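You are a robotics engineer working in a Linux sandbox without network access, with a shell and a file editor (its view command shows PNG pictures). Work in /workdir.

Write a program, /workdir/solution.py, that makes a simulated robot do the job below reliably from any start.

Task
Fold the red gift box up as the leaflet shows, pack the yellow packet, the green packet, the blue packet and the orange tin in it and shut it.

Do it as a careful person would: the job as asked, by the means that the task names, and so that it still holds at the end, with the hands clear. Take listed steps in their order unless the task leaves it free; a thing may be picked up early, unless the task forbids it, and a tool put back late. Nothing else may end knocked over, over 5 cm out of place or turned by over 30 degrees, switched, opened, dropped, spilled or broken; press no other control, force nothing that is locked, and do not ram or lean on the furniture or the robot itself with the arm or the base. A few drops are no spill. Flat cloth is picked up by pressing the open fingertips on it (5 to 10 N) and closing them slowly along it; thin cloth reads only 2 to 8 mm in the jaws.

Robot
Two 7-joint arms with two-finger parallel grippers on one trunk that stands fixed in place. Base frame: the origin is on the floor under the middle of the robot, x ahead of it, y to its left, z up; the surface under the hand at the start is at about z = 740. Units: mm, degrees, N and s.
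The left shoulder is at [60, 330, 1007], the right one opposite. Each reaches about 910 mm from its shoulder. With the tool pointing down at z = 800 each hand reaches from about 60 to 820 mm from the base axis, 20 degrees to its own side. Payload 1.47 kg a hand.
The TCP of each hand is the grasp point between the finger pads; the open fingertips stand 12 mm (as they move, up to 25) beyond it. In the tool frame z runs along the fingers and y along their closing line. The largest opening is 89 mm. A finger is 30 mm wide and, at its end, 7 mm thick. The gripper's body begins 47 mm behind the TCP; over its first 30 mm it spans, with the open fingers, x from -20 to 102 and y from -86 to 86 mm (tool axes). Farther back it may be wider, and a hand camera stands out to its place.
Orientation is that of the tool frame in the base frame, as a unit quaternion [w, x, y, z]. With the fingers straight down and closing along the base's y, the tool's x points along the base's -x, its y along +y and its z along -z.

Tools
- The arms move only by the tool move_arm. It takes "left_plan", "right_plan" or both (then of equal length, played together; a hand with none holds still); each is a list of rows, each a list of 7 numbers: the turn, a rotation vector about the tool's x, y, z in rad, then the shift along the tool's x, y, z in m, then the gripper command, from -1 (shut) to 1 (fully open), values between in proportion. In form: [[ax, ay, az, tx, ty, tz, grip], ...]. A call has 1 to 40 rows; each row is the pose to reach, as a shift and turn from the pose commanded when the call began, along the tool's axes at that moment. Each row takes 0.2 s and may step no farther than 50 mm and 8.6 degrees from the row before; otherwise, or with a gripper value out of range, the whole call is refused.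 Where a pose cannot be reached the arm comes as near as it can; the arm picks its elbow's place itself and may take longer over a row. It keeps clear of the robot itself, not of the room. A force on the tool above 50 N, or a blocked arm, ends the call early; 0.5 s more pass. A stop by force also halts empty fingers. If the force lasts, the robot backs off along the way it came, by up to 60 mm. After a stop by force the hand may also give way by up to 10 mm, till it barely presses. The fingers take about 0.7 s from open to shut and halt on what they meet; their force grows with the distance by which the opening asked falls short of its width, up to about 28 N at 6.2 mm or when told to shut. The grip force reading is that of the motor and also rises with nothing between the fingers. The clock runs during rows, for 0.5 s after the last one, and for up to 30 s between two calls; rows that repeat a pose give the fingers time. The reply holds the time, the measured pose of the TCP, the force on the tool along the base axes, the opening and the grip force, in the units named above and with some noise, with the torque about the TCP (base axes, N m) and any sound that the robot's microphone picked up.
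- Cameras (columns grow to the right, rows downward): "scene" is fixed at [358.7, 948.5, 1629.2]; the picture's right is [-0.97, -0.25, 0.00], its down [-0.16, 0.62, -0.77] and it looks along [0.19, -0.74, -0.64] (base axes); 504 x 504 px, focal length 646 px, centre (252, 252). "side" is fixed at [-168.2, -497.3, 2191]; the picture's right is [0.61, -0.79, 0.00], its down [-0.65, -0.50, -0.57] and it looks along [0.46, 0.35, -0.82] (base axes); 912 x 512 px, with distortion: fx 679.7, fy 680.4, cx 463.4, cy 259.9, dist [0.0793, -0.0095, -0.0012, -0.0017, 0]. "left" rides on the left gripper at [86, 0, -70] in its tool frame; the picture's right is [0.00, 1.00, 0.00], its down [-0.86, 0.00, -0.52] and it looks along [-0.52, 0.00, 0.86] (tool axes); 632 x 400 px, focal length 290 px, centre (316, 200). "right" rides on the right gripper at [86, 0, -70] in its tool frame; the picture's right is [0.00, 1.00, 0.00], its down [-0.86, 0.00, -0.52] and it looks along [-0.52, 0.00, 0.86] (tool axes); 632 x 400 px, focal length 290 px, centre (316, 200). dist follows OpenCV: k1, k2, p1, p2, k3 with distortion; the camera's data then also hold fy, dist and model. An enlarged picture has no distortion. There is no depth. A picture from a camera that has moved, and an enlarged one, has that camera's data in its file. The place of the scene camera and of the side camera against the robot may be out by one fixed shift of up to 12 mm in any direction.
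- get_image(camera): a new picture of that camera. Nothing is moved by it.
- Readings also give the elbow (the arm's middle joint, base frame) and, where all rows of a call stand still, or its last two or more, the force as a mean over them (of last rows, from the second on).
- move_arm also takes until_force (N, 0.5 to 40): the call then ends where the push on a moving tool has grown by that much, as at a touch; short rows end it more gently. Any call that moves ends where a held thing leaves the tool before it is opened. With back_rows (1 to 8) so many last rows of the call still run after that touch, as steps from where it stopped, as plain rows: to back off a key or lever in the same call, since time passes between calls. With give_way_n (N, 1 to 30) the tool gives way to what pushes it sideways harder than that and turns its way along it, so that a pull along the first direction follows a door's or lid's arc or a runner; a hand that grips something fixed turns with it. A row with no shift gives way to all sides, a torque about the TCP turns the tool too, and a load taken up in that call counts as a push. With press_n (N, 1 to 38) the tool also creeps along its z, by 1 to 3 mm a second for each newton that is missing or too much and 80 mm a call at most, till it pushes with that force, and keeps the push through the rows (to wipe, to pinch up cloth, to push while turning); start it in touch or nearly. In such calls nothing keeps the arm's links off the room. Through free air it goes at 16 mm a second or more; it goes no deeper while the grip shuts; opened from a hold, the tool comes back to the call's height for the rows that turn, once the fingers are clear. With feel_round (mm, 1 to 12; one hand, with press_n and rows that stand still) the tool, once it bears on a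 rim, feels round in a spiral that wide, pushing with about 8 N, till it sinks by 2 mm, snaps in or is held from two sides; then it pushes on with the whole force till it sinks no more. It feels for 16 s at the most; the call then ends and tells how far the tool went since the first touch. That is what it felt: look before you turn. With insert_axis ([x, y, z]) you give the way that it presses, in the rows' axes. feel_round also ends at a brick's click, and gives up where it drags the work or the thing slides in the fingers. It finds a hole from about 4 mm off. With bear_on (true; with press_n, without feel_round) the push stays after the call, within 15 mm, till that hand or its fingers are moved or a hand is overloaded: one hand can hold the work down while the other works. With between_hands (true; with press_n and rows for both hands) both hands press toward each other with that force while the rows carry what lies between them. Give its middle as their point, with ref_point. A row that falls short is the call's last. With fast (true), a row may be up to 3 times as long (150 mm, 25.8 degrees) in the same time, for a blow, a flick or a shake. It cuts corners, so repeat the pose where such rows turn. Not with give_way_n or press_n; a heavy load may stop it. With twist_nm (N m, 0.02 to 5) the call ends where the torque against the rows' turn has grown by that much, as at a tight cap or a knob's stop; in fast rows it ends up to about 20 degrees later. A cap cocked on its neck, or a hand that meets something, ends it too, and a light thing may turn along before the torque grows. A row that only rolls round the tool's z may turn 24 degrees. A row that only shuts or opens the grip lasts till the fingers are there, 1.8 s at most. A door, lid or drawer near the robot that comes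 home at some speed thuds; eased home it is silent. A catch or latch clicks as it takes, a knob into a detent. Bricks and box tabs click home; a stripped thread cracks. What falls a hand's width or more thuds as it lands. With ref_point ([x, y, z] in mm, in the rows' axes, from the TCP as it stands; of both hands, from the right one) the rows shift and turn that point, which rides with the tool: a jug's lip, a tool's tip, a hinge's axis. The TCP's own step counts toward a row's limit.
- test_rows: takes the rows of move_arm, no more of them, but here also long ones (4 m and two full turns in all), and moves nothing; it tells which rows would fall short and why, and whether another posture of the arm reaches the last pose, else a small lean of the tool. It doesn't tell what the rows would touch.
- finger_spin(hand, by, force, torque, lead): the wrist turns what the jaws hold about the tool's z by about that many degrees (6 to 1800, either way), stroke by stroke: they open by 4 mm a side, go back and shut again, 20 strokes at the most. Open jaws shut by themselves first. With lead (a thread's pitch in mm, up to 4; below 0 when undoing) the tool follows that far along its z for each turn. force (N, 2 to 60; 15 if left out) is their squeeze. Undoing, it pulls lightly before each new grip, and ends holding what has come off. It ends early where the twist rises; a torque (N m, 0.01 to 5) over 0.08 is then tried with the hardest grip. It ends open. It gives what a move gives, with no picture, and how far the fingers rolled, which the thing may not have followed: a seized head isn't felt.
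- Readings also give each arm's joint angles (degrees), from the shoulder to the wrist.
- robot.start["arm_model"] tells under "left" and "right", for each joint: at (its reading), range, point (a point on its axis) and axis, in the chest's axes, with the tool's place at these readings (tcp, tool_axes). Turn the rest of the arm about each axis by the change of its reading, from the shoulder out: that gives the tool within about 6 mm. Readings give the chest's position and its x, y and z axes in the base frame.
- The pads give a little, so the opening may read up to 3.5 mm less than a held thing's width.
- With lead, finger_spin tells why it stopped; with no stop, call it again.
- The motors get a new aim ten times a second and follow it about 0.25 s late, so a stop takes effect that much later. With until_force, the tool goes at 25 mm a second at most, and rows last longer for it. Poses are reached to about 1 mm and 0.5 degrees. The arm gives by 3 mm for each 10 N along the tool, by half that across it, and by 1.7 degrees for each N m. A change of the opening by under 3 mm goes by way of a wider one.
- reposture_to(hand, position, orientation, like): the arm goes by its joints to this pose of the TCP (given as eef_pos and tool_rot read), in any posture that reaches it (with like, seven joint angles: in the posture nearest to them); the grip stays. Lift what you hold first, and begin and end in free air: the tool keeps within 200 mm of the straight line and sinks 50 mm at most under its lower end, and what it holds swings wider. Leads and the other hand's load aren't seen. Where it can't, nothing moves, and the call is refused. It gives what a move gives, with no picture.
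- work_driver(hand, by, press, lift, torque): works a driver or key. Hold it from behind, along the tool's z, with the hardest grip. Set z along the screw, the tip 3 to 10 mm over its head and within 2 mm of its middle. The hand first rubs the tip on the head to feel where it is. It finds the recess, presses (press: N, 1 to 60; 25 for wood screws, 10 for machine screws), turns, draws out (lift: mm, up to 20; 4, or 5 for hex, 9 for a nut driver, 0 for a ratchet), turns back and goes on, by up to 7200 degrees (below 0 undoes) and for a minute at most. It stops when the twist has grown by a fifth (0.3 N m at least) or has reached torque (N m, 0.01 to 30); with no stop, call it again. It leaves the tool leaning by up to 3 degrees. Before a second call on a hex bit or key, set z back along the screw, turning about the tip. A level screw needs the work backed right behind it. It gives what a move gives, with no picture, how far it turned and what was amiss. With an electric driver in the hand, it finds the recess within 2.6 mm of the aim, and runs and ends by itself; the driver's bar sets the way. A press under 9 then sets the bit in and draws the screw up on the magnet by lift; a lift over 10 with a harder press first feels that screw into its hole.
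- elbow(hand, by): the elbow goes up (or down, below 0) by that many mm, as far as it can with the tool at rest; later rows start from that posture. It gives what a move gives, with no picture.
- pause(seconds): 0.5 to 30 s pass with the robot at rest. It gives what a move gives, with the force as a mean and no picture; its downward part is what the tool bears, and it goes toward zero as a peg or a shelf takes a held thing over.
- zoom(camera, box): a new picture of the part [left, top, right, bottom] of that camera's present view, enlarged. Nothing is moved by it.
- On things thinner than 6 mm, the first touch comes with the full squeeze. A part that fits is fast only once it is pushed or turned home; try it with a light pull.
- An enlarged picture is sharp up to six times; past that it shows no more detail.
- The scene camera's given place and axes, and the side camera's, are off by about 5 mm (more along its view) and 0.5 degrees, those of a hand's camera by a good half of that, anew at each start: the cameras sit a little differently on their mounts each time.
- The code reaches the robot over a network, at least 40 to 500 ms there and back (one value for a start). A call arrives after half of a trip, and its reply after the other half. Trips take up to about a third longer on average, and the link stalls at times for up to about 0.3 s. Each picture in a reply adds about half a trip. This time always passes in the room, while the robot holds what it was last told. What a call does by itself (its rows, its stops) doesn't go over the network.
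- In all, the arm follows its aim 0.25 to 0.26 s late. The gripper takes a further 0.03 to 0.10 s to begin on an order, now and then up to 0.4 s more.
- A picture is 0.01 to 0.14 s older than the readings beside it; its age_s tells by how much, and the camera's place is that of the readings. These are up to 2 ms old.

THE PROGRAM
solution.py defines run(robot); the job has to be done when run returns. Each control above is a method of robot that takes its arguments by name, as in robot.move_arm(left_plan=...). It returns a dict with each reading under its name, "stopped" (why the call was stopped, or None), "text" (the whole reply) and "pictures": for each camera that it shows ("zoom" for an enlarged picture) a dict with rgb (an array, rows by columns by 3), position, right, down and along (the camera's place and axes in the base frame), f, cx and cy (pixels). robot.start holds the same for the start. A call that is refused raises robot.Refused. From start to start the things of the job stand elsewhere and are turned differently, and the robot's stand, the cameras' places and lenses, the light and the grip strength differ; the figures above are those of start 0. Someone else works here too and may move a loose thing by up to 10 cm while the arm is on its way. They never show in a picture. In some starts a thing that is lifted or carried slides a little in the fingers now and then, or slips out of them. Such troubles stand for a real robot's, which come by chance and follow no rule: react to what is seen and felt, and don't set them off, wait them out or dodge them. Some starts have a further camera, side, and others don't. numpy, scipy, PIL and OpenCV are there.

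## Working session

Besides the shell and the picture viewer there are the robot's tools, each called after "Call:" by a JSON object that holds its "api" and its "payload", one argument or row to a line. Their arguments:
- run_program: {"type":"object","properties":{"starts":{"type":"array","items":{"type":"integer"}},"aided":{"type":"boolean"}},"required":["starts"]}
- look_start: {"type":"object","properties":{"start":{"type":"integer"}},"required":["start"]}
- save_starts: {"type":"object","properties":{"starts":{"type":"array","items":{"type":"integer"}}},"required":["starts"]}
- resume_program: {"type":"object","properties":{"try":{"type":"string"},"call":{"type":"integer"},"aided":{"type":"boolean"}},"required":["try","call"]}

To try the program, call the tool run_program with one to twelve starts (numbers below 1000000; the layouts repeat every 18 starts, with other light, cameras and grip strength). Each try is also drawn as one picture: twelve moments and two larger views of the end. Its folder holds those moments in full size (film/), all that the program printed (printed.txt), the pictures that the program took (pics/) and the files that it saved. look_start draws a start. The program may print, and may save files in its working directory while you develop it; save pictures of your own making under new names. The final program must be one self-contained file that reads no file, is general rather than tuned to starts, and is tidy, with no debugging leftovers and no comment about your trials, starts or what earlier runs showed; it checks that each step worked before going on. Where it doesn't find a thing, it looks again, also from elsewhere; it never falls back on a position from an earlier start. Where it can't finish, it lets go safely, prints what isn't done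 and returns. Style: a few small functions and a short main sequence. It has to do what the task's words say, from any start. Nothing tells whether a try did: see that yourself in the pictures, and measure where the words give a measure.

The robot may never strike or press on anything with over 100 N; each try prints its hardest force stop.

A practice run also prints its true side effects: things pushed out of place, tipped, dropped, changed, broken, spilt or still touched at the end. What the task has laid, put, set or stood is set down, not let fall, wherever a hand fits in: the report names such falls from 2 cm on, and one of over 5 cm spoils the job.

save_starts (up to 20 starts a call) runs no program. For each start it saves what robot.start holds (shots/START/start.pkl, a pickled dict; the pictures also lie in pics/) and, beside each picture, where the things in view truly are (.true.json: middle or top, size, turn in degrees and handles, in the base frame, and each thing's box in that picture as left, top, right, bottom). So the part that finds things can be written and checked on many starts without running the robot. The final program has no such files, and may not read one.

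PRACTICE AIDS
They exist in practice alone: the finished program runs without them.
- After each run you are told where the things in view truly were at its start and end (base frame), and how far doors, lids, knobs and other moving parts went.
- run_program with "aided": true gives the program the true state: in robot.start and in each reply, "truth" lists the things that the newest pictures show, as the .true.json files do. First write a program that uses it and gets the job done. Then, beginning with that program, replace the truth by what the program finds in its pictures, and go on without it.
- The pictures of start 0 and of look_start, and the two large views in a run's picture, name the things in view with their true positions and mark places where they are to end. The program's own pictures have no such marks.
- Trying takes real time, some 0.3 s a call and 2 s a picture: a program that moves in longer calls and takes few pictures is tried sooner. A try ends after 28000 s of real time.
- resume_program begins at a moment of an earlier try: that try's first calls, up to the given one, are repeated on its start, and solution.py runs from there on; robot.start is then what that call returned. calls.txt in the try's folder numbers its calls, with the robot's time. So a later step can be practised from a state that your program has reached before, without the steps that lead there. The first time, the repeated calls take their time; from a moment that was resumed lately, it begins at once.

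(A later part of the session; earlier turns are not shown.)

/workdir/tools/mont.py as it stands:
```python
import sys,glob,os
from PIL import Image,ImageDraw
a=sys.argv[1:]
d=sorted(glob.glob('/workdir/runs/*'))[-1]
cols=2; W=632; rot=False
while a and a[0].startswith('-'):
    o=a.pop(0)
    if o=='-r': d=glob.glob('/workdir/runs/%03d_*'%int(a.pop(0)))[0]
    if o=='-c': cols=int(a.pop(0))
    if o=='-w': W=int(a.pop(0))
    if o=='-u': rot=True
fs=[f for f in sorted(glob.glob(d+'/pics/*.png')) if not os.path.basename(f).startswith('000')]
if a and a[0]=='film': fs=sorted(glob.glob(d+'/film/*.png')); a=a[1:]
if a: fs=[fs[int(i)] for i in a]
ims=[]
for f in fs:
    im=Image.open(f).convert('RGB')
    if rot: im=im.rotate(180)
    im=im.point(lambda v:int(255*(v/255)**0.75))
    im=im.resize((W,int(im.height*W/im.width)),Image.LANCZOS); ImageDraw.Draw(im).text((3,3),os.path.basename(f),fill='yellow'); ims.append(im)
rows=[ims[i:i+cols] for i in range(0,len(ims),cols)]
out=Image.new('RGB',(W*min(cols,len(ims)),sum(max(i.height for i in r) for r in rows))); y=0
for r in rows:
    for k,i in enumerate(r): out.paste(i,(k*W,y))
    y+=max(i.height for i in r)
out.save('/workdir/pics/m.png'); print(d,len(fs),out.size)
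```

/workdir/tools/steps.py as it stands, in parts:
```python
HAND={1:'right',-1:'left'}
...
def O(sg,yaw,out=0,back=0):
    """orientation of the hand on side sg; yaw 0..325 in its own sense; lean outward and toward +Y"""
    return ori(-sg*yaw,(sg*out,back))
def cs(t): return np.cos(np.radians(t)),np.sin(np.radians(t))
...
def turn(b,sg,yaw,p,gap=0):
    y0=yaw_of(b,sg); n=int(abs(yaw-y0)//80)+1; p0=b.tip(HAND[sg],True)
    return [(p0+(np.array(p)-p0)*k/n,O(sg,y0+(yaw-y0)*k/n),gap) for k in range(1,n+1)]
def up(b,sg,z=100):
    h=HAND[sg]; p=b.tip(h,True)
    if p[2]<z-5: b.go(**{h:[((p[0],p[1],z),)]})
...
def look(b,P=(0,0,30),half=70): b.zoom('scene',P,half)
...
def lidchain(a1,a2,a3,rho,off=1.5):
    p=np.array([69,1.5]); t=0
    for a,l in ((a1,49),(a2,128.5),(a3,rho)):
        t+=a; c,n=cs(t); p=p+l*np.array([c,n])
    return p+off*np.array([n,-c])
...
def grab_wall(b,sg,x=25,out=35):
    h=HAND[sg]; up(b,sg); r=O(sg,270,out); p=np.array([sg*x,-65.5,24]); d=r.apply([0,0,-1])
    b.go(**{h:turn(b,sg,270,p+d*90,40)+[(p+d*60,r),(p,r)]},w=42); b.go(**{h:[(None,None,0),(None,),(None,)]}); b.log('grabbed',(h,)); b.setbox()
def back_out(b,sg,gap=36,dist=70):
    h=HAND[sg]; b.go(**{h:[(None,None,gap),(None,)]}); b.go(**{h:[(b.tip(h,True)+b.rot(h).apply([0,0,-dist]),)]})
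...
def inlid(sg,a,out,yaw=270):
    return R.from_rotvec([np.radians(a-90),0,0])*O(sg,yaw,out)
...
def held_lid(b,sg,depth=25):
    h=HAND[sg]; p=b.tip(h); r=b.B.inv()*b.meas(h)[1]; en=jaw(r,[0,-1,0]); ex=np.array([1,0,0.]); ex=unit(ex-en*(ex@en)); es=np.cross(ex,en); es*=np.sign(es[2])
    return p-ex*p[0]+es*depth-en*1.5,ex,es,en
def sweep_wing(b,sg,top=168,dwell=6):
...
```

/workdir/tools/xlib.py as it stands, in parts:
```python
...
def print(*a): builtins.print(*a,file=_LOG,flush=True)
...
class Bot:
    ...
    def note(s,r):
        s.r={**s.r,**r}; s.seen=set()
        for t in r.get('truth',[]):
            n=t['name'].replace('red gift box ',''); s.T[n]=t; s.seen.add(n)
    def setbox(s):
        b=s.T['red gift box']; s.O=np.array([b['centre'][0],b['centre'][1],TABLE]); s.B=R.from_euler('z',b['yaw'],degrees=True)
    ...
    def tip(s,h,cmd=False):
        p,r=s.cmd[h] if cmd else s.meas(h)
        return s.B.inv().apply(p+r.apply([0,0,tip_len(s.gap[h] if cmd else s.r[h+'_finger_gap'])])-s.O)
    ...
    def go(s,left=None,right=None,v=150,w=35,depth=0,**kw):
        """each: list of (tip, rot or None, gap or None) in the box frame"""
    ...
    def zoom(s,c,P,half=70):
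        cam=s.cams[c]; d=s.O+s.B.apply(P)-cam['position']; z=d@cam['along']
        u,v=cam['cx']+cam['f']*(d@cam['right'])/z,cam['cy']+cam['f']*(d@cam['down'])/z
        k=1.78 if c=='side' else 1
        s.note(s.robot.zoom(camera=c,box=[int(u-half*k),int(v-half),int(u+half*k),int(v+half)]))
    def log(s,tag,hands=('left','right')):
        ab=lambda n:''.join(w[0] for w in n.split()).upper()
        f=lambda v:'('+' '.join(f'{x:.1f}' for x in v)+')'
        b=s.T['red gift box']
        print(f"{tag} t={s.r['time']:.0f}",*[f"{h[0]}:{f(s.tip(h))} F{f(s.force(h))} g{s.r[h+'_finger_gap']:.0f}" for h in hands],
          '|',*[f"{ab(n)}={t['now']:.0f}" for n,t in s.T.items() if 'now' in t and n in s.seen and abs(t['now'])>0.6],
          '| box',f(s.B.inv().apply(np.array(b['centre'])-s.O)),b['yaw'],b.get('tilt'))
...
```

```bash
cd /workdir; cat tools/steps.py; echo ------; cat exp/e6.py; echo ------; cat exp/e8.py; echo -----; cat exp/e9.py; ls exp; cat tools/mk.sh tools/lg
```

```text
HAND={1:'right',-1:'left'}
Z=np.array([0,0,1.])
def O(sg,yaw,out=0,back=0):
    """orientation of the hand on side sg; yaw 0..325 in its own sense; lean outward and toward +Y"""
    return ori(-sg*yaw,(sg*out,back))
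def cs(t): return np.cos(np.radians(t)),np.sin(np.radians(t))
def jaw(r,toward):
    ax=r.apply([0,1,0]); return ax*np.sign(ax@toward)
def yaw_of(b,sg):
    x=b.rot(HAND[sg]).apply([1,0,0]); a=np.degrees(np.arctan2(x[0],-x[1]))*-sg
    return (a+30)%360-30
def turn(b,sg,yaw,p,gap=0):
    y0=yaw_of(b,sg); n=int(abs(yaw-y0)//80)+1; p0=b.tip(HAND[sg],True)
    return [(p0+(np.array(p)-p0)*k/n,O(sg,y0+(yaw-y0)*k/n),gap) for k in range(1,n+1)]
def up(b,sg,z=100):
    h=HAND[sg]; p=b.tip(h,True)
    if p[2]<z-5: b.go(**{h:[((p[0],p[1],z),)]})
def park(b,sg,yaw=None,gap=None):
    up(b,sg,110); b.go(**{HAND[sg]:turn(b,sg,yaw if yaw is not None else yaw_of(b,sg),(sg*170,-20,150),gap)},w=42)
def bear(b,sg,n=27):
    h=HAND[sg]
    for k in range(3):
        b.go(**{h:[(None,)]*3},press_n=n/2,bear_on=True); b.go(**{h:[(None,)]*4},press_n=n,bear_on=True)
        if b.force(h)[2]>.7*n: break
    for k in range(2):
        f=b.force(h); f[2]=0
        if np.linalg.norm(f)<2.5: break
        b.go(**{h:[(b.tip(h,True)+f*.7,)]*4},press_n=n,bear_on=True)
    b.log('hold',(h,)); b.setbox()
def hold(b,sg,x,y,out=8,back=0,yaw=270,n=27):
    h=HAND[sg]; up(b,sg); r=O(sg,yaw,out,back)
    b.go(**{h:turn(b,sg,yaw,(x,y,100))+[((x,y,10+15*np.sin(np.radians(out))),r)]},w=42)
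    b.go(**{h:[((x,y,-5),)]},v=15,until_force=3); bear(b,sg,n)
def prise(b,sg,c0,u,edge,yaw,top,gap=85,want=12.5,roll=.2,back=True,step=4):
    """c0: point on the table; u: outward; edge(t)->(x,z) of the edge's middle at total angle t"""
    h=HAND[sg]; H=(h,); go=lambda p,**k:b.go(**{h:p},**k); ax=np.cross(u,Z)
    def P(x,z,lean=0):
        r=R.from_rotvec(ax*np.radians(lean-3.6*85/gap))*O(sg,yaw)
        return (c0+u*x+Z*z-jaw(r,u)*gap/2,r,gap)
    def lift(t,pre):
        c,n=cs(t); x,z=edge(t); return P(x-pre*c,max(-3,z-1.5-.7*pre*n),roll*t)
    def push(t):
        c,n=cs(t); f=b.force(h); return f@u*c+f[2]*n
    x0=edge(0)[0]
    for attempt in range(4):
        up(b,sg,40 if attempt else 100); go(turn(b,sg,yaw,P(x0+8,40 if attempt else 100)[0],gap)+[P(x0+8,4)],w=42)
        go([P(x0+8,-5)],v=10,until_force=2)
        pre=8; go([P(x0+6,-3),P(x0-pre,-3)],v=25)
        for k in range(3):
            if abs(push(0)-want)<2: break
            pre+=np.clip((want-push(0))/1.1,-3,5); go([P(x0-pre,-3)],v=25)
        f0=push(0); go([lift(t,pre) for t in range(step,21,step)],v=25 if back else 50); f1=push(14)
        if f1>3:
            pre+=np.clip((want-1-f1)/1.1,-2,4); go([lift(t,pre) for t in range(20,top+1,5)],v=25 if back else 50)
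        b.log(f'prise pre={pre:.1f} f0={f0:.1f} f1={f1:.1f} f2={push(top):.1f}',H)
        if push(top)>2.5: break
    if not back: return pre
    go([lift(t,0) for t in range(top-5,14,-10)]+[P(x0+8,edge(15)[1]-5)],v=60); b.log('prised',H)
def flip(b,sg,hinge,u,Rr,yaw,top=140,dwell=(10,),gap0=85,smax=10,lift=True):
    h=HAND[sg]; H=(h,); go=lambda p,**k:b.go(**{h:p},**k)
    u=np.array([*u,0.]); c0=np.array([*hinge,0]); r=R.from_rotvec(np.cross(u,Z)*np.radians(-3))*O(sg,yaw)
    def arc(th,s,pre,gap=gap0):
        c,n=cs(th); rho=Rr if th<=90 else Rr-s
        return (c0+u*(rho*c+1.5*n-pre)+Z*max(1,1.5+rho*n-1.5*c-(s if th<=90 else 0))-jaw(r,u)*gap/2,r,gap)
    if lift: prise(b,sg,c0,u,lambda t:(Rr*cs(t)[0],1.5+Rr*cs(t)[1]),yaw,45,gap0)
    else: up(b,sg); go(turn(b,sg,yaw,arc(10,8,-8)[0]*[1,1,0]+Z*100,gap0),w=42)
    g=lambda t: np.interp(t,[60,110],[gap0,35])
    go([arc(10,8,-8)]+[arc(t,np.interp(t,[15,90],[8,smax]),np.interp(t,[15,50],[4,1]),g(t)) for t in [*range(15,60,5),*range(60,top+1,10)]],v=50); b.log('top',H)
    for i,d in enumerate(dwell):
        if i: go([arc(t,smax,1,g(t)) for t in range(70,top+1,10)],v=80)
        b.note(b.robot.pause(seconds=d)); b.log('dwelt',H)
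        go([arc(t,smax,-2,g(t)) for t in range(top-10,59,-10)],v=80); b.log('released',H)
    up(b,sg)
def fold_side(b,sg,dwell=(25,)): flip(b,sg,(sg*101.5,0),(sg,0),49,180,140,dwell)
def fold_ear(b,sg,end,top=150,dwell=4,nudge=True):
    h=HAND[sg]; H=(h,); go=lambda p,**k:b.go(**{h:p},**k); r=O(sg,270)
    def P(ps,extra=0,z=24,rho=40):
        c,n=cs(ps); k=16.5+extra
        return ((sg*(103-rho*n+k*c),end*(66+rho*c+k*n),z),r,0)
    up(b,sg); go(turn(b,sg,270,P(0,14,100)[0])+[P(0,14)],w=42)
    go([P(t) for t in range(0,91,15)],v=60); b.log('ear90',H)
    go([P(t) for t in np.linspace(100,top,5)],v=60); b.log('ear top',H)
    b.note(b.robot.pause(seconds=dwell))
    go([P(t) for t in np.linspace(top,60,7)],v=80); b.log('ear done',H)
    if nudge:
        go([P(20),((sg*135,end*70,30),),((sg*132,end*40,30),)]); go([((sg*116,end*40,30),)],v=30); b.log('nudge',H)
        go([((sg*132,end*40,30),)],v=40); b.log('nudged',H)
    up(b,sg)
def look(b,P=(0,0,30),half=70): b.zoom('scene',P,half)
def chain(a1,a2,a3,rho,off=1.5):
    p=np.array([-69,1.5]); t=0
    for a,l in ((a1,49),(a2,7),(a3,rho)):
        t+=a; c,n=cs(t); p=p+l*np.array([-c,n])
    return p+off*np.array([-n,-c])
def lift_chain(b,sg,x=15,top=80):
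    def edge(t):
        y,z=chain(0,t*.52,t*.48,46.5,0); return -y,z
    prise(b,sg,np.array([sg*x,0,0.]),np.array([0,-1.,0]),edge,270,top,want=11,roll=.3)
def roll(b,sg,x=25):
    h=HAND[sg]; H=(h,); go=lambda p,**k:b.go(**{h:p},**k)
    def Bp(a1,a2,a3,lean,gap,rho=34,off=5.5):
        r=O(sg,270,0,lean); j=jaw(r,[0,1,0]); y,z=chain(a1,a2,a3,rho,off)
        pad=np.array([sg*x,y,z])-j*3.5+r.apply([0,0,3.5])
        if gap<0: gap=(pad[1]+70.5)/j[1]-gap-1
        return (pad-j*gap/2,r,gap)
    up(b,sg,60); go(turn(b,sg,270,(sg*x,-195,60))+[((sg*x,-190,10),O(sg,270,0,-20),0)],w=42)
    go([Bp(a,np.interp(a,[0,15,90],[14,25,30]),np.interp(a,[0,15,90],[14,25,30]),-20,0,off=np.interp(a,[0,40],[12,5.5])) for a in range(0,41,10)]+
       [Bp(a,30,30,-20,g) for a,g in ((50,10),(60,25),(70,40),(83,55))],v=50); b.log('83',H)
    go([Bp(84,38,38,-20,-22),Bp(84,46,45,-20,-20),Bp(84,53,52,-20,-16),Bp(85,58,56,-20,-10)],v=40); b.log('200',H)
    go([Bp(87,64,61,-17,-2)],v=40); b.log('212',H)
    go([Bp(89,71,67,-14,-1)],v=40); b.log('227',H)
    go([Bp(90,78,75,-8,-1)],v=30); b.log('243',H)
    go([Bp(90,85,82,-4,-1),Bp(90,90,90,0,-1,off=5)],v=30); b.log('270',H)
    go([(None,None,8)]+[(None,)]*2); b.log('pinch',H)
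    o=HAND[-sg]; up(b,-sg,90); r=O(-sg,270,22); b.go(**{o:[((-sg*72,-64,90),r,0),((-sg*72,-64,66),r,0)]})
    b.go(**{o:[((-sg*72,-64,50),)]},v=15,until_force=3); b.log('touch')
    for n in (15,25,36):
        b.go(**{o:[(None,)]*6},press_n=n); b.log(f'press {n}')
    go([(None,None,0)]+[(None,)]*2); b.log('squeeze',H); up(b,-sg)
    go([(None,None,30)]); up(b,sg); b.log('rolled',H)
def grab_front(b,sg,x=25):
    h=HAND[sg]; up(b,sg); b.go(**{h:turn(b,sg,270,(sg*x,-65.5,100),36)+[((sg*x,-65.5,25),)]},w=42); b.go(**{h:[(None,None,0),(None,),(None,)]}); b.log('grabbed',(h,))
def slide(b,sg,xy,yaw):
    h=HAND[sg]; p,r=b.tip(h,True),b.rot(h); b.O=np.array([*xy,TABLE]); b.B=R.from_euler('z',yaw,degrees=True)
    b.go(**{h:[(p,r)]},v=60,w=20); b.log('slid',(h,)); b.setbox()
def let_go(b,sg):
    b.go(**{HAND[sg]:[(None,None,36),(None,)]}); up(b,sg)
def lidchain(a1,a2,a3,rho,off=1.5):
    p=np.array([69,1.5]); t=0
    for a,l in ((a1,49),(a2,128.5),(a3,rho)):
        t+=a; c,n=cs(t); p=p+l*np.array([c,n])
    return p+off*np.array([n,-c])
Yv=np.array([0,1.,0])
def grab_wall(b,sg,x=25,out=35):
    h=HAND[sg]; up(b,sg); r=O(sg,270,out); p=np.array([sg*x,-65.5,24]); d=r.apply([0,0,-1])
    b.go(**{h:turn(b,sg,270,p+d*90,40)+[(p+d*60,r),(p,r)]},w=42); b.go(**{h:[(None,None,0),(None,),(None,)]}); b.log('grabbed',(h,)); b.setbox()
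def back_out(b,sg,gap=36,dist=70):
    h=HAND[sg]; b.go(**{h:[(None,None,gap),(None,)]}); b.go(**{h:[(b.tip(h,True)+b.rot(h).apply([0,0,-dist]),)]})
def pivot(b,sg,c0,u,Rr,yaw,D=14,dl=8):
    h=HAND[sg]; H=(h,); go=lambda p,**k:b.go(**{h:p},**k); ax=np.cross(u,Z); a=85-6-Rr
    def P(g,lam,depth,xi=-a):
        c,n=cs(lam); return (c0+u*(xi+g/2*c)+Z*(3+7*max(n,0)+g/2*n-depth),R.from_rotvec(ax*np.radians(lam))*O(sg,yaw),g)
    def E(th,pre,depth,s=1.5):
        c,n=cs(th); dx,dz=Rr*c+a+1.5*n,Rr*n-1.5; lam=0
        for k in range(5): e=dz-7*max(0,cs(lam)[1]); lam=np.degrees(np.arctan2(e,dx)-np.arcsin(s/np.hypot(e,dx)))
        c,n=cs(lam); return P(dx*c+e*n-pre,lam,depth)
    up(b,sg); go(turn(b,sg,yaw,P(85,-2,-100)[0],85)+[P(85,-2,-5)],w=42)
    go([P(85,-2,8)],v=10,until_force=2)
    go([P(85,-2,D)],v=30); go([E(0,dl,D),(None,)],v=10); b.log('closed',H)
    go([E(t,dl,D) for t in range(4,37,4)],v=30); b.log('th36',H)
    go([E(t,dl,D) for t in range(30,11,-6)]+[P(85,2,D),P(85,-1,D)],v=30); b.log('open',H)
    go([E(10,dl-1,D,8),(None,)],v=10); b.log('closed',H)
    go([E(t,dl+(t-10)*.15,D,8) for t in (15,20,25,30)],v=30); b.log('th30',H)
    def F(th):
        c,n=cs(th); pre=np.interp(th,[30,50,80],[13,11,5]); lam=np.interp(th,[30,80],[9,0]); g=np.interp(th,[30,80],[68,40]); s=np.interp(th,[55,80],[8,26])
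        r=R.from_rotvec(ax*np.radians(lam))*O(sg,yaw)
        return (c0+u*(Rr*c+1.5*n-pre)+Z*(1.5+Rr*n-1.5*c)+r.apply([0,0,s])-jaw(r,u)*g/2,r,g)
    for ths in ((30,35,40,45),(50,55,60),(65,70,75,80)):
        go([F(t) for t in ths],v=30); b.log(f'th{ths[-1]}',H)
def raise_back(b,sg,x=10):
    h=HAND[sg]; H=(h,); go=lambda p,**k:b.go(**{h:p},**k)
    pivot(b,sg,np.array([sg*x,246.5,0]),Yv,41.5,270)
    def G(a1,a2,a3,gap=0,rho=14):
        y,z=lidchain(a1,a2,a3,rho,0); return ((sg*x,y,z),O(sg,270,0,90-a1-a2-a3),gap)
    b.setbox(); go([G(0,0,82),(None,),(None,)],v=50); b.log('pinched',H)
    go([G(*a) for a in ((1,8,74),(4,16,65),(12,24,52),(28,28,40),(50,28,30),(70,28,22),(90,28,15))],v=100); b.zoom('side',(0,80,100),70); b.log('up')
    b.note(b.robot.pause(seconds=6))
    go([G(*a) for a in ((75,26,35),(60,24,58),(45,22,82),(28,20,108))],v=100); b.zoom('side',(0,80,100),70); b.log('twisted')
    b.note(b.robot.pause(seconds=5))
    go([G(*a) for a in ((38,18,85),(47,16,60))],v=100); b.log('rest'); back_out(b,sg,30,60); b.log('released')
def cam(b,sg,tag=''):
    b.pic(HAND[sg]); b.log('cam '+tag,(HAND[sg],))
def lidframe(a1,a2):
    """top crease, up and inward axes of the lid"""
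    y,z=lidchain(a1,a2,0,0,0); c,n=cs(a1+a2); return np.array([0,y,z]),np.array([0,c,n]),np.array([0,-n,c])
def inlid(sg,a,out,yaw=270):
    return R.from_rotvec([np.radians(a-90),0,0])*O(sg,yaw,out)
def grab_wing(b,sg,K,a):
    h=HAND[sg]; go=lambda p,**k:b.go(**{h:p},**k); c,n=cs(a); r=inlid(sg,a,45,90); d=r.apply([0,0,-1]); p=K+[sg*100,0,0]-53*np.array([0,c,n])
    go(turn(b,sg,180,(sg*190,-10,150),50)+turn(b,sg,90,p+d*90,50)[-1:]+[(p+d*70,r),(p,r)],w=42); go([(None,None,0),(None,),(None,)]); b.log('wing held')
def pinch_top(b,sg,K,a,x=42):
    h=HAND[sg]; H=(h,); go=lambda p,**k:b.go(**{h:p},**k); c,n=cs(a); es,en=np.array([0,c,n]),np.array([0,-n,c]); r=inlid(sg,a,12)
    def Q(s,n,gap): return (K+[sg*x,0,0]+es*s+en*n-jaw(r,en)*gap/2,r,gap)
    go([Q(50,22,42),Q(25,22,42)],w=42); b.log('over',H)
    go([Q(10,24,42),Q(-7,26,40)],v=40); b.log('95',H)
    go([Q(-19,24,32),Q(-28,18,22)],v=40); b.log('140',H)
    go([Q(-27,1.5,0),(None,),(None,)],v=40); b.log('pinched')
def held_lid(b,sg,depth=25):
    h=HAND[sg]; p=b.tip(h); r=b.B.inv()*b.meas(h)[1]; en=jaw(r,[0,-1,0]); ex=np.array([1,0,0.]); ex=unit(ex-en*(ex@en)); es=np.cross(ex,en); es*=np.sign(es[2])
    return p-ex*p[0]+es*depth-en*1.5,ex,es,en
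def sweep_wing(b,sg,top=168,dwell=6):
    h=HAND[sg]; go=lambda p,**k:b.go(**{h:p},**k); K,ex,es,en=held_lid(b,-sg); a=np.degrees(np.arctan2(es[2],es[1])); r=inlid(sg,a,45,90)
    print('lid',K,a,np.degrees(ex[1]))
    def P(t,w=30,k=13.5,lead=5):
        c,n=cs(t); u=sg*ex*c+en*n; m=sg*ex*n-en*c
        return (K+sg*97*ex-58*es+w*u+(k-lead)*m,r,0)
    go([P(0,70,25,0),P(0,34,25,0)],w=42)
    for ths in ((0,15,30,45),(60,75,90),(105,120,135),(150,top)):
        go([P(t,np.interp(t,[30,90],[34,30])) for t in ths],v=50); b.log(f'wing {ths[-1]}')
    b.zoom('side',(0,100,100),70); b.log('top'); b.note(b.robot.pause(seconds=dwell))
    go([P(t,lead=0) for t in range(150,74,-15)]+[P(75,40,40)],v=80); b.log('wing done')
------
def run(robot):
    b=Bot(robot)
    park(b,1,180,85)
    hold(b,-1,-55,0,back=6); fold_side(b,1,(15,15,30)); park(b,-1,180,85)
    hold(b,1,55,0,back=6); look(b); fold_side(b,-1,(30,)); fold_ear(b,-1,-1); park(b,1,270,0)
    hold(b,-1,-62,25,out=10,back=18,n=30); look(b); fold_ear(b,1,-1); b.setbox(); lift_chain(b,1); b.setbox(); roll(b,1); park(b,1); park(b,-1); look(b); b.log('end')
------
def run(robot):
    b=Bot(robot); b.log('start'); grab_front(b,1); slide(b,1,(440,150),-90); look(b); fold_ear(b,-1,1,nudge=False); let_go(b,1); park(b,1,270,0)
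    hold(b,-1,-55,-15,out=15); fold_ear(b,1,1,nudge=False); park(b,-1,270,85)
    hold(b,1,55,-15,out=15); look(b,(0,100,50),110); raise_back(b,-1); b.go(left=[((-200,100,280),)]); look(b,(0,100,80),110); b.log('end')
-----
def run(robot):
    b=Bot(robot); b.log('start')
    def G(a1,a2,a3,gap=0,rho=14):
        y,z=lidchain(a1,a2,a3,rho,0); return ((-10,y,z),O(-1,270,0,90-a1-a2-a3),gap)
    b.go(left=[G(42,22,80),G(54,25,55)],v=100); b.log('rest')
    back_out(b,1); b.log('free'); K=b.tip('left')+b.B.inv().apply(b.meas('left')[1].apply([0,0,14])); K[0]=0; print(K)
    grab_wing(b,1,K,79); back_out(b,-1,30,50); b.log('let go'); pinch_top(b,-1,K,79); look(b,(0,100,80),110); back_out(b,1,30,60); b.log('free'); sweep_wing(b,1); look(b,(0,100,80),110); b.log('end')
e1.py
e2.py
e3.py
e4.py
e5.py
e6.py
e7.py
e8.py
e9.py
#!/bin/sh
cat /workdir/tools/xlib.py /workdir/tools/steps.py "$1" > /workdir/solution.py
#!/bin/sh
d=$(ls -d /workdir/runs/* | tail -${1:-1} | head -1); echo $d; grep -v '! touch' $d/log.txt | sed 's/ [LR]BE=-1//g; s/| box (-*0.0 -*0.0 1.0)/|/; s/ \(RBE\|LBE\|RS\|LS\|RFE\|LFE\|FW\)=\(8[6-9]\|9[01]\)//g'; tail -5 $d/printed.txt; tail -1 $d/calls.txt; date +%T
```

```bash
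cd /workdir; tools/lg; ls runs/038_start0 runs/038_start0/pics | head -40; cat runs/038_start0/calls.txt | tail -28 | cut -c1-110
```

```text
/workdir/runs/038_start0
start t=385 l:(-10.4 180.9 125.1) F(0.6 0.8 1.6) g3 r:(24.6 -66.0 22.1) F(-0.4 0.1 0.5) g10 | LF=106 WT=76 IW=105 L=28 | box (0.0 0.0 2.0) -90.0 0
rest t=387 l:(-10.9 113.9 179.2) F(2.1 0.4 -1.9) g3 r:(24.4 -65.8 22.2) F(-1.1 0.5 1.0) g10 | LF=56 WT=76 IW=105 L=25 | box (0.0 0.0 2.0) -90.0 0
free t=390 l:(-10.9 114.1 179.4) F(-0.0 -0.4 -0.1) g3 r:(66.6 -65.2 79.8) F(-0.6 -0.8 0.3) g36 | LF=57 WT=74 IW=105 L=25 | box (-1.0 -1.0 3.0) -90.0 1
[  0.  123.9 169.3]
wing held t=400 l:(-10.5 113.8 179.4) F(-0.6 -2.6 1.5) g3 r:(102.5 114.4 118.3) F(1.4 1.4 0.2) g3 | LF=55 WT=74 L=27 BW=51 | box (-1.0 0.0 3.0) -91.0 1
let go t=403 l:(-10.2 77.1 215.9) F(-0.3 -0.6 -0.5) g30 r:(101.2 113.2 118.9) F(0.3 -0.2 0.6) g3 | LF=55 WT=74 L=27 BW=51 | box (-2.0 -1.0 3.0) -90.0 1
over t=405 l:(-40.5 127.6 197.2) F(0.3 -0.0 0.2) g42 | LF=55 WT=74 L=27 BW=51 | box (-2.0 0.0 3.0) -90.0 1
95 t=407 l:(-41.7 116.5 168.0) F(1.4 0.3 2.4) g40 | LF=96 L=29 BW=50 | box (-2.0 -2.0 3.0) -90.0 1
140 t=408 l:(-42.3 113.4 147.7) F(0.2 0.7 4.4) g22 | LF=135 L=34 RLW=-1 BW=45 | box (-2.0 -3.0 4.0) -91.0 1
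pinched t=410 l:(-42.5 117.2 145.9) F(0.0 0.1 3.7) g6 r:(101.2 113.1 118.0) F(-0.3 -1.0 0.6) g3 | LF=172 L=33 BW=46 | box (2.0 -6.0 4.0) -90.0 1
free t=412 l:(-41.7 117.0 145.4) F(0.7 0.1 2.0) g6 r:(139.8 120.6 160.2) F(-0.7 -0.5 0.1) g30 | LF=172 WT=74 L=34 BW=45 | box (1.0 -7.0 4.0) -90.0 1
lid [ -0.  123.7 169.6] 78.62862765593519 0.2989844603980707
wing 45 t=415 l:(-40.3 115.2 145.6) F(-0.0 -4.7 2.7) g6 r:(129.2 98.6 116.2) F(1.3 3.8 -2.0) g0 | LF=172 L=34 RLW=22 BW=44 | box (-2.0 -14.0 5.0) -93.0 2
wing 90 t=417 l:(-44.7 115.8 145.3) F(-5.0 -3.6 2.2) g6 r:(112.4 85.5 117.5) F(3.8 3.7 -1.9) g0 | LF=172 L=33 RLW=64 BW=44 | box (-7.0 -14.0 5.0) -93.0 2
wing 135 t=418 l:(-46.4 118.2 145.3) F(-3.9 0.4 1.1) g6 r:(84.3 85.8 118.9) F(4.3 -0.8 -0.5) g0 | LF=172 L=32 RLW=130 BW=46 | box (-6.0 -6.0 2.0) -90.0 0
wing 168 t=419 l:(-48.1 120.3 144.8) F(-5.9 3.9 0.6) g6 r:(73.0 95.9 115.8) F(6.9 -4.1 1.9) g0 | LF=172 L=35 RLW=149 BW=45 | box (-5.0 -1.0 2.0) -89.0 0
top t=419 l:(-48.1 120.3 144.8) F(-5.9 3.9 0.6) g6 r:(73.0 95.9 115.8) F(6.9 -4.1 1.9) g0 | LF=172 L=35 RLW=149 BW=45 | box (-5.0 -1.0 2.0) -89.0 0
wing done t=428 l:(-41.6 117.4 145.5) F(0.4 0.6 1.8) g6 r:(143.2 83.9 120.0) F(0.7 -0.0 0.1) g0 | LF=172 L=34 RLW=88 BW=46 | box (-1.0 -4.0 2.0) -90.0 0
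end t=428 l:(-41.6 117.4 145.5) F(0.4 0.6 1.8) g6 r:(143.2 83.9 120.0) F(0.7 -0.0 0.1) g0 | LF=172 L=34 RLW=88 BW=46 | box (-1.0 -4.0 2.0) -90.0 0
179 427.9 s zoom
19:07:53
runs/038_start0:
calls.txt
film
film.png
log.txt
pics
printed.txt
solution.py

runs/038_start0/pics:
189_scene.json
189_scene.png
190_side.json
190_side.png
203_zoom.json
203_zoom.png
211_zoom.json
211_zoom.png
214_zoom.json
214_zoom.png
152 379.1 s move_arm
153 379.2 s zoom
154 384.9 s pause
155 385.0 s get_image
156 385.2 s get_image
157 387.2 s move_arm
158 388.9 s move_arm
159 390.1 s move_arm
160 398.1 s move_arm
161 400.0 s move_arm
162 401.7 s move_arm
163 402.7 s move_arm
164 404.9 s move_arm
165 407.0 s move_arm
166 408.4 s move_arm
167 409.6 s move_arm
168 409.7 s zoom
169 411.4 s move_arm
170 412.4 s move_arm
171 413.8 s move_arm
172 415.4 s move_arm
173 416.6 s move_arm
174 417.8 s move_arm
175 418.8 s move_arm
176 418.9 s zoom
177 425.6 s pause
178 427.8 s move_arm
179 427.9 s zoom
```

View /workdir/start0/pics/000_scene.png

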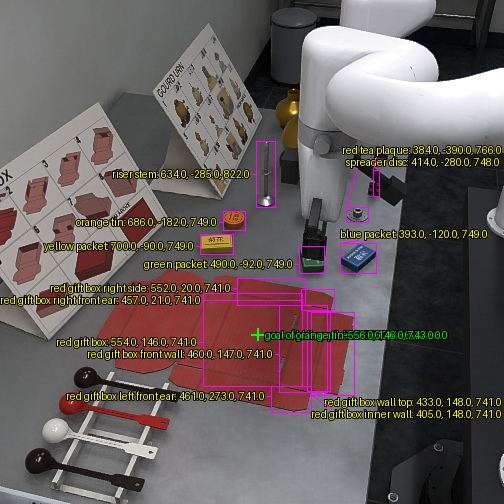

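```bash
cd /workdir; python3 - <<'E'
s=open('tools/steps.py').read()
i=s.index('def sweep_wing')
s=s[:i]+'''def sweep_wing(b,sg,top=168,dwell=6,extra=9):
    h=HAND[sg]; go=lambda p,**k:b.go(**{h:p},**k); K,ex,es,en=held_lid(b,-sg); a=np.degrees(np.arctan2(es[2],es[1])); r=inlid(sg,a,45,90)
    print('lid',K,a,np.degrees(ex[1]))
    def P(t,w=30,k=13.5,lead=5,more=0):
        c,n=cs(t); u=sg*ex*c+en*n; m=sg*ex*n-en*c
        return (K+sg*97*ex-58*es+w*u+(k-lead)*m-en*more,r,0)
    go([P(0,70,25,0),P(0,34,25,0)],w=42)
    for ths in ((0,15,30,45,60,75,90),(105,120,135,150,top)):
        go([P(t,np.interp(t,[30,90],[34,30])) for t in ths],v=50); b.log(f'wing {ths[-1]}')
    go([P(top,more=extra)],v=30)
    b.zoom('side',(0,100,100),70); b.log('top'); b.note(b.robot.pause(seconds=dwell))
    go([P(t,lead=0) for t in range(150,74,-15)]+[P(75,40,40)],v=80); b.log('wing done')
def swap_top(b,sg,x=42):
    h=HAND[sg]; go=lambda p,**k:b.go(**{h:p},**k); K,ex,es,en=held_lid(b,-sg); a=np.degrees(np.arctan2(es[2],es[1])); r=inlid(sg,a,12)
    p=K+ex*sg*x+en*1.5-es*25
    go([(b.tip(h,True)+[sg*30,-20,20],)]); go(turn(b,sg,270,(sg*190,60,220),36)+[(p+es*45+ex*sg*30,r),(p+es*40,r),(p,r)],w=42); b.log('straddle')
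    go([(None,None,0),(None,),(None,)]); b.log('both hold')
def close_lid(b,sg,x=30):
    h=HAND[sg]; go=lambda p,**k:b.go(**{h:p},**k); r=O(sg,270,10)
    def P(a,bw=90,d=105,off=8):
        y,z=lidchain(bw,a-bw,0,0,0); c,n=cs(a); return (np.array([sg*x,y,z])+np.array([0,c,n])*(d-128.5)+np.array([0,n,-c])*off,r,0)
    go(turn(b,sg,270,(sg*x,160,215))+[((sg*x,160,150),r)]); b.log('behind')
    go([((sg*x,120,150),r),P(95,80,off=14),P(110,off=9)],v=60); b.log('110')
    go([P(120,off=8),P(130,off=7)],v=60); b.zoom('side',(0,0,60),70); b.log('130')
    go([P(140,off=6),P(148,off=5.5)],v=40); b.zoom('side',(0,0,60),70); b.log('148')
    back_out(b,-sg,30,70); b.log('holder gone')
    for a in (156,164,172,180):
        go([P(a,off=5)],v=30); b.zoom('side',(0,0,60),70); b.log(str(a))
    go([P(184,off=4)],v=30); b.log('184'); b.note(b.robot.pause(seconds=3)); up(b,sg,120); b.log('shut')
'''
open('tools/steps.py','w').write(s)
s=open('exp/e9.py').read()
s=s.replace("sweep_wing(b,1); look(b,(0,100,80),110); b.log('end')","""sweep_wing(b,1); swap_top(b,1); back_out(b,-1,60,50); b.log('left off')
    b.go(left=turn(b,-1,90,(-210,60,200),0),w=42); sweep_wing(b,-1); b.go(left=[((-200,40,180),)]); back_out(b,1,60,50); b.go(right=[((180,40,220),)]); look(b,(0,100,80),110); b.log('step 8 done')
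    b.setbox(); grab_wall(b,1,75,45); close_lid(b,-1); look(b,(0,0,40),80); b.log('end')""")
open('exp/e10.py','w').write(s)
E
tools/mk.sh exp/e10.py
```

```text
(no output)
```

Call:
{"api": "resume_program", "payload": {
  "try": "036_start0",
  "call": 154,
  "aided": true
}}

```text
start 0: the program ran to its end; ended at 501 s after 63 calls; force stops 0; side effects: none; picture: runs/039_start0/film.png
truly, at the start (base frame, mm): red gift box middle [554.0, 146.0, 741.0], turned -91.0 degrees; yellow packet middle [700.0, -90.0, 749.0], turned -161.0 degrees; red gift box inside top [556.0, 146.0, 743.0], turned -91.0 degrees; green packet middle [490.0, -92.0, 749.0], turned -72.0 degrees; blue packet middle [393.0, -120.0, 749.0], turned 62.0 degrees; orange tin middle [686.0, -182.0, 749.0], turned 95.0 degrees; herb basket middle [519.0, -275.0, 767.0], turned 90.0 degrees; spreader disc middle [414.0, -280.0, 748.0], turned 90.0 degrees; red gift box right front ear middle [457.0, 21.0, 741.0], turned to -0.0 degrees (shut 90.0, open 0.0); riser stem middle [634.0, -285.0, 822.0], turned 90.0 degrees; red gift box right side middle [552.0, 20.0, 741.0], turned to 0.0 degrees (shut 90.0, open 0.0); red gift box left front ear middle [461.0, 273.0, 741.0], turned to -0.0 degrees (shut 90.0, open 0.0); red gift box wall top middle [433.0, 148.0, 741.0], turned to -0.0 degrees (shut 90.0, open 0.0); red gift box front wall middle [460.0, 147.0, 741.0], turned to -0.0 degrees (shut 90.0, open 0.0); red gift box inner wall middle [405.0, 148.0, 741.0], turned to -0.0 degrees (shut 90.0, open 0.0); red tea plaque middle [384.0, -390.0, 766.0], turned -90.0 degrees
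truly, at the end (base frame, mm): red gift box middle [410.0, 192.0, 741.0], turned -94.0 degrees; yellow packet middle [700.0, -90.0, 749.0], turned -161.0 degrees; red gift box inside top [412.0, 192.0, 743.0], turned -94.0 degrees; green packet middle [490.0, -92.0, 749.0], turned -72.0 degrees; blue packet middle [393.0, -120.0, 749.0], turned 62.0 degrees; orange tin middle [686.0, -182.0, 749.0], turned 95.0 degrees; red gift box right side middle [403.0, 91.0, 766.0], turned to 91.6 degrees (shut 90.0, open 0.0); red gift box wall top middle [345.0, 196.0, 792.0], turned to 74.0 degrees (shut 90.0, open 0.0); red gift box inner wall middle [348.0, 196.0, 768.0], turned to 104.9 degrees (shut 90.0, open 0.0); red gift box left side middle [417.0, 294.0, 766.0], turned to 88.6 degrees (shut 90.0, open 0.0); red gift box front wall middle [341.0, 197.0, 766.0], turned to 89.7 degrees (shut 90.0, open 0.0); red gift box left back ear middle [483.0, 262.0, 767.0], turned to 86.0 degrees (shut 90.0, open 0.0); red gift box left lid wing middle [538.0, 281.0, 841.0], turned to 88.1 degrees (shut 90.0, open 0.0); red gift box left front ear middle [350.0, 269.0, 767.0], turned to 89.6 degrees (shut 90.0, open 0.0); red gift box lid flap middle [556.0, 182.0, 891.0], turned to 104.2 degrees (shut 90.0, open 0.0); red gift box lid middle [546.0, 182.0, 830.0], turned to 22.3 degrees (shut 90.0, open 0.0)
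truly, parts that move: red gift box right front ear turns from 90 (shut) to 0 (open) degrees: -0 at the start, -0 to 89.6 on the way, 89.6 at the end; red gift box right side turns from 90 (shut) to 0 (open) degrees: 0 at the start, 0 to 91.6 on the way, 91.6 at the end; red gift box left front ear turns from 90 (shut) to 0 (open) degrees: -0 at the start, -0 to 89.6 on the way, 89.6 at the end; red gift box wall top turns from 90 (shut) to 0 (open) degrees: -0 at the start, -0 to 75.7 on the way, 74 at the end; red gift box front wall turns from 90 (shut) to 0 (open) degrees: -0 at the start, -0 to 89.8 on the way, 89.7 at the end; red gift box inner wall turns from 90 (shut) to 0 (open) degrees: -0 at the start, -0 to 104.9 on the way, 104.9 at the end; red gift box lid flap turns from 90 (shut) to 0 (open) degrees: 106 at the start, 55 to 172 on the way, 104.2 at the end; red gift box lid turns from 90 (shut) to 0 (open) degrees: 27.9 at the start, 21.8 to 44.7 on the way, 22.3 at the end
```

```bash
cd /workdir; tools/lg | cut -c1-220; ls runs/039_start0/pics/*.png
```

```text
/workdir/runs/039_start0
start t=385 l:(-10.4 180.9 125.1) F(0.6 0.8 1.6) g3 r:(24.6 -66.0 22.1) F(-0.4 0.1 0.5) g10 | LF=106 WT=76 IW=105 L=28 | box (0.0 0.0 2.0) -90.0 0
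rest t=387 l:(-10.5 114.0 178.2) F(0.7 0.4 -2.1) g3 r:(24.4 -65.8 22.0) F(0.2 0.8 0.8) g10 | LF=56 WT=76 IW=105 L=25 | box (0.0 0.0 2.0) -90.0 0
free t=390 l:(-10.7 114.8 179.0) F(0.3 0.2 -0.1) g3 r:(66.4 -64.6 79.2) F(0.1 -0.0 -0.4) g36 | LF=57 WT=74 IW=105 L=25 | box (-1.0 -1.0 2.0) -90.0 1
[  0.  124.5 168.9]
wing held t=399 l:(-10.5 114.2 178.9) F(-0.2 -2.5 1.0) g3 r:(101.8 114.8 117.5) F(-0.2 2.6 0.7) g3 | LF=55 WT=74 L=27 BW=51 | box (-1.0 1.0 2.0) -91.0 0
let go t=402 l:(-11.1 78.6 215.5) F(0.2 0.3 0.3) g30 r:(101.1 114.2 117.5) F(-0.1 0.9 -1.0) g3 | LF=55 WT=74 L=27 BW=51 | box (-2.0 0.0 2.0) -90.0 0
over t=404 l:(-40.3 127.8 195.7) F(0.4 -1.3 0.0) g42 | LF=55 WT=74 L=27 BW=52 | box (-2.0 0.0 2.0) -90.0 1
95 t=406 l:(-41.8 117.5 167.9) F(0.8 1.0 2.5) g40 | LF=96 L=30 BW=50 | box (-1.0 -1.0 2.0) -90.0 0
140 t=408 l:(-41.9 114.2 147.5) F(-0.6 0.8 4.5) g22 | LF=136 L=34 RLW=-1 BW=45 | box (-2.0 -2.0 3.0) -91.0 1
pinched t=409 l:(-41.8 118.4 145.6) F(-0.5 0.1 3.2) g5 r:(101.2 114.1 116.8) F(-0.9 -0.6 0.1) g3 | LF=172 L=33 BW=46 | box (2.0 -4.0 3.0) -90.0 1
free t=412 l:(-41.4 118.1 145.2) F(0.9 0.9 1.5) g5 r:(139.8 121.2 159.4) F(1.0 -0.0 -0.4) g30 | LF=172 WT=74 L=34 BW=45 | box (1.0 -5.0 3.0) -90.0 1
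lid [ -0.  124.7 169.4] 78.7887225587581 0.3945209783658077
wing 90 t=415 l:(-45.1 117.3 144.2) F(-5.3 -2.5 2.4) g6 r:(111.0 87.8 117.2) F(5.3 4.4 -2.1) g0 | LF=172 L=32 RLW=66 BW=45 | box (-8.0 -12.0 4.0) -93.0 1
wing 168 t=417 l:(-48.6 120.9 144.0) F(-6.4 3.6 0.3) g6 r:(74.1 97.1 114.8) F(7.3 -4.5 3.2) g0 | LF=172 L=36 RLW=149 BW=44 | box (-6.0 -1.0 2.0) -89.0 0
top t=418 l:(-49.2 122.8 145.6) F(-8.1 6.7 0.4) g6 r:(73.1 105.4 113.1) F(7.8 -7.2 1.8) g0 | LF=172 L=44 RLW=149 BW=41 | box (-5.0 10.0 4.0) -86.0 1
wing done t=427 l:(-41.1 118.6 145.6) F(-0.3 1.1 2.9) g6 r:(141.3 85.4 119.8) F(0.2 0.1 0.0) g0 | LF=172 L=40 RLW=88 BW=46 | box (1.0 8.0 1.0) -89.0 0
straddle t=436 l:(-41.5 118.6 145.4) F(0.3 0.2 2.9) g6 r:(43.9 118.8 147.4) F(-0.1 -0.1 -0.8) g36 | LF=172 WT=74 L=40 RLW=88 BW=45 | box (0.0 7.0 1.0) -89.0 0
both hold t=438 l:(-41.7 118.4 145.1) F(-0.3 0.5 1.6) g6 r:(43.3 118.7 146.8) F(2.4 0.3 2.2) g5 | LF=172 WT=74 L=40 RLW=88 BW=45 | box (-1.0 5.0 1.0) -90.0 0
left off t=440 l:(-52.6 127.6 191.8) F(0.5 0.7 0.1) g59 r:(43.1 118.6 146.5) F(-0.3 0.6 2.7) g5 | LF=172 WT=74 L=39 RLW=88 BW=45 | box (-2.0 4.0 1.0) -90.0 0
lid [  0.  125.6 170.5] 78.87105768900156 -0.30041042866762874
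wing 90 t=450 l:(-110.8 86.3 120.4) F(-6.1 3.6 -2.9) g0 r:(45.7 117.3 145.6) F(5.4 -3.7 2.8) g6 | LF=172 WT=74 L=31 LLW=73 RLW=88 BW=46 | box (10.0 -13.0 2.0) -85.0 0
wing 168 t=452 l:(-75.3 99.5 117.9) F(-8.2 -5.5 1.0) g0 r:(50.7 123.8 144.5) F(7.8 4.1 1.2) g5 | LF=172 WT=74 L=39 LLW=149 RLW=88 BW=40 | box (6.0 -2.0 3.0) -91.0 1
top t=453 l:(-74.4 107.3 116.2) F(-8.1 -8.4 1.1) g0 r:(51.7 125.8 144.7) F(7.7 6.8 0.6) g6 | LF=172 WT=74 L=44 LLW=149 RLW=88 BW=37 | box (4.0 4.0 4.0) -93.0 2
wing done t=462 l:(-141.0 86.6 121.5) F(-0.4 -0.4 -0.2) g0 r:(42.6 119.0 146.0) F(-0.1 0.7 2.7) g6 | LF=172 WT=74 L=38 LLW=88 RLW=88 BW=45 | box (-3.0 2.0 1.0) -90.0 0
step 8 done t=468 l:(-198.8 42.0 184.6) F(-0.9 0.2 -0.6) g0 r:(180.0 39.4 218.9) F(0.5 -0.7 -0.3) g60 | LF=104 L=22 LLW=88 RLW=88 | box (-2.0 -3.0 1.0) -91.0 0
grabbed t=473 r:(74.6 -66.2 25.9) F(-0.3 0.4 0.0) g0 | WT=74 IW=105 RS=92 LLW=88 RLW=88 BW=39 | box (-34.1 7.4 1.0) -96.0 0
behind t=480 l:(-30.0 163.8 150.6) F(0.5 0.7 0.5) g0 r:(115.0 -63.7 25.8) F(-0.2 -0.0 -1.2) g0 | LF=104 WT=74 IW=105 L=22 RS=92 LLW=88 RLW=88 | box (0.1 -1.0 1.0) -96.0 0
110 t=483 l:(-29.4 42.5 153.5) F(-0.5 -0.2 -0.6) g0 r:(115.0 -63.8 25.8) F(-0.4 -0.5 -0.2) g0 | LF=104 WT=74 IW=105 L=22 RS=92 LLW=88 RLW=88 | box (1.0 -38.1 1.0) -94.0 0
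130 t=484 l:(-30.8 7.5 138.2) F(-0.1 -0.3 -1.0) g0 r:(114.9 -63.7 25.8) F(0.8 -0.4 0.2) g0 | LF=104 WT=74 IW=105 L=22 RS=92 LLW=88 | box (1.0 -38.1 1.0) -94.0 0
148 t=486 l:(-29.4 -16.6 112.8) F(-0.3 0.6 -0.2) g0 r:(115.1 -63.7 25.8) F(0.4 -0.1 -1.3) g0 | LF=104 WT=74 IW=105 L=22 RS=92 LLW=88 | box (1.0 -38.1 1.0) -94.0 0
holder gone t=489 l:(-29.5 -16.5 113.0) F(0.5 -0.2 -0.3) g0 r:(164.0 -61.2 75.5) F(-0.5 -1.3 0.1) g30 | LF=104 WT=74 IW=105 L=22 RS=92 LLW=88 BW=40 | box (-0.0 -38.2 1.0) -94.0 0
156 t=490 l:(-29.2 -24.7 100.2) F(-0.0 0.2 -0.2) g0 r:(163.9 -60.4 75.0) F(0.8 -0.2 -1.2) g30 | WT=74 IW=105 L=22 RS=92 LLW=88 BW=40 | box (-0.0 -38.2 1.0) -94.0 0
164 t=492 l:(-29.0 -31.2 86.2) F(-0.2 0.6 -0.4) g0 r:(164.0 -60.4 75.0) F(0.2 -0.1 1.0) g30 | WT=74 IW=105 L=22 RS=92 LLW=88 BW=40 | box (-0.0 -38.2 1.0) -94.0 0
172 t=493 l:(-29.9 -34.7 71.9) F(-0.2 -0.3 -0.4) g0 r:(164.0 -60.5 75.0) F(0.6 0.7 -0.6) g30 | WT=74 IW=105 L=22 RS=92 LLW=88 BW=40 | box (-0.0 -38.2 1.0) -94.0 0
180 t=495 l:(-29.2 -36.2 56.9) F(-1.3 -0.6 0.8) g0 r:(164.0 -60.5 75.0) F(0.0 -0.1 0.0) g30 | WT=74 IW=105 RS=92 LLW=88 BW=40 | box (-0.0 -38.2 1.0) -94.0 0
184 t=496 l:(-29.3 -35.8 49.3) F(0.9 -0.1 -0.5) g0 r:(164.0 -60.5 75.0) F(0.5 -0.0 -0.2) g30 | WT=74 IW=105 RS=92 LLW=88 BW=40 | box (-0.0 -38.2 1.0) -94.0 0
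shut t=501 l:(-26.6 -37.2 122.2) F(0.5 -0.6 0.1) g0 r:(163.9 -60.4 74.9) F(0.2 0.7 0.4) g30 | LF=104 WT=74 IW=105 L=22 RS=92 LLW=88 | box (-0.0 -38.2 1.0) -94.0 0
end t=501 l:(-26.6 -37.2 122.2) F(0.5 -0.6 0.1) g0 r:(163.9 -60.4 74.9) F(0.2 0.7 0.4) g30 | LF=104 WT=74 IW=105 RS=92 LLW=88 | box (-0.0 -38.2 1.0) -94.0 0
217 500.8 s zoom
19:13:34
runs/039_start0/pics/190_scene.png
runs/039_start0/pics/191_side.png
runs/039_start0/pics/204_zoom.png
runs/039_start0/pics/211_zoom.png
runs/039_start0/pics/226_zoom.png
runs/039_start0/pics/233_zoom.png
runs/039_start0/pics/240_zoom.png
runs/039_start0/pics/242_zoom.png
runs/039_start0/pics/246_zoom.png
runs/039_start0/pics/248_zoom.png
runs/039_start0/pics/250_zoom.png
runs/039_start0/pics/252_zoom.png
runs/039_start0/pics/256_zoom.png
```

```bash
cd /workdir; python3 tools/mont.py -c 2 -w 600 211 226 233 256; grep -n "zoom\|pause" runs/039_start0/calls.txt | tail -14
```

```text
168:168 409.1 s zoom
175:175 418.3 s zoom
176:176 425.0 s pause
188:188 452.8 s zoom
189:189 459.5 s pause
195:195 468.1 s zoom
201:201 484.6 s zoom
203:203 486.4 s zoom
207:207 490.6 s zoom
209:209 492.0 s zoom
211:211 493.4 s zoom
213:213 494.8 s zoom
215:215 499.4 s pause
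217:217 500.8 s zoomTraceback (most recent call last):
  File "/workdir/tools/mont.py", line 14, in <module>
    if a: fs=[fs[int(i)] for i in a]
              ~~^^^^^^^^
IndexError: list index out of range
```

View /workdir/pics/m.png

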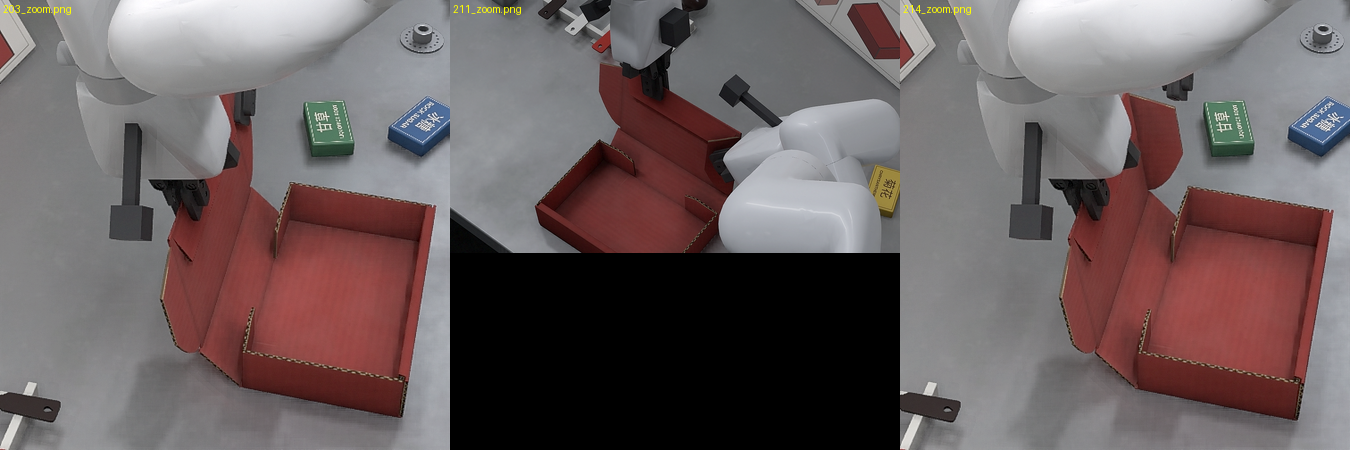

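```bash
cd /workdir; python3 tools/mont.py -c 2 -w 600 3 4 5 -1; cat > exp/e11.py <<'E'
def run(robot):
    b=Bot(robot); b.log('start'); grab_wall(b,1,40,35); close_lid(b,-1); look(b,(0,0,40),80); b.log('end')
E
tools/mk.sh exp/e11.py
```

```text
/workdir/runs/039_start0 4 (1200, 938)
```

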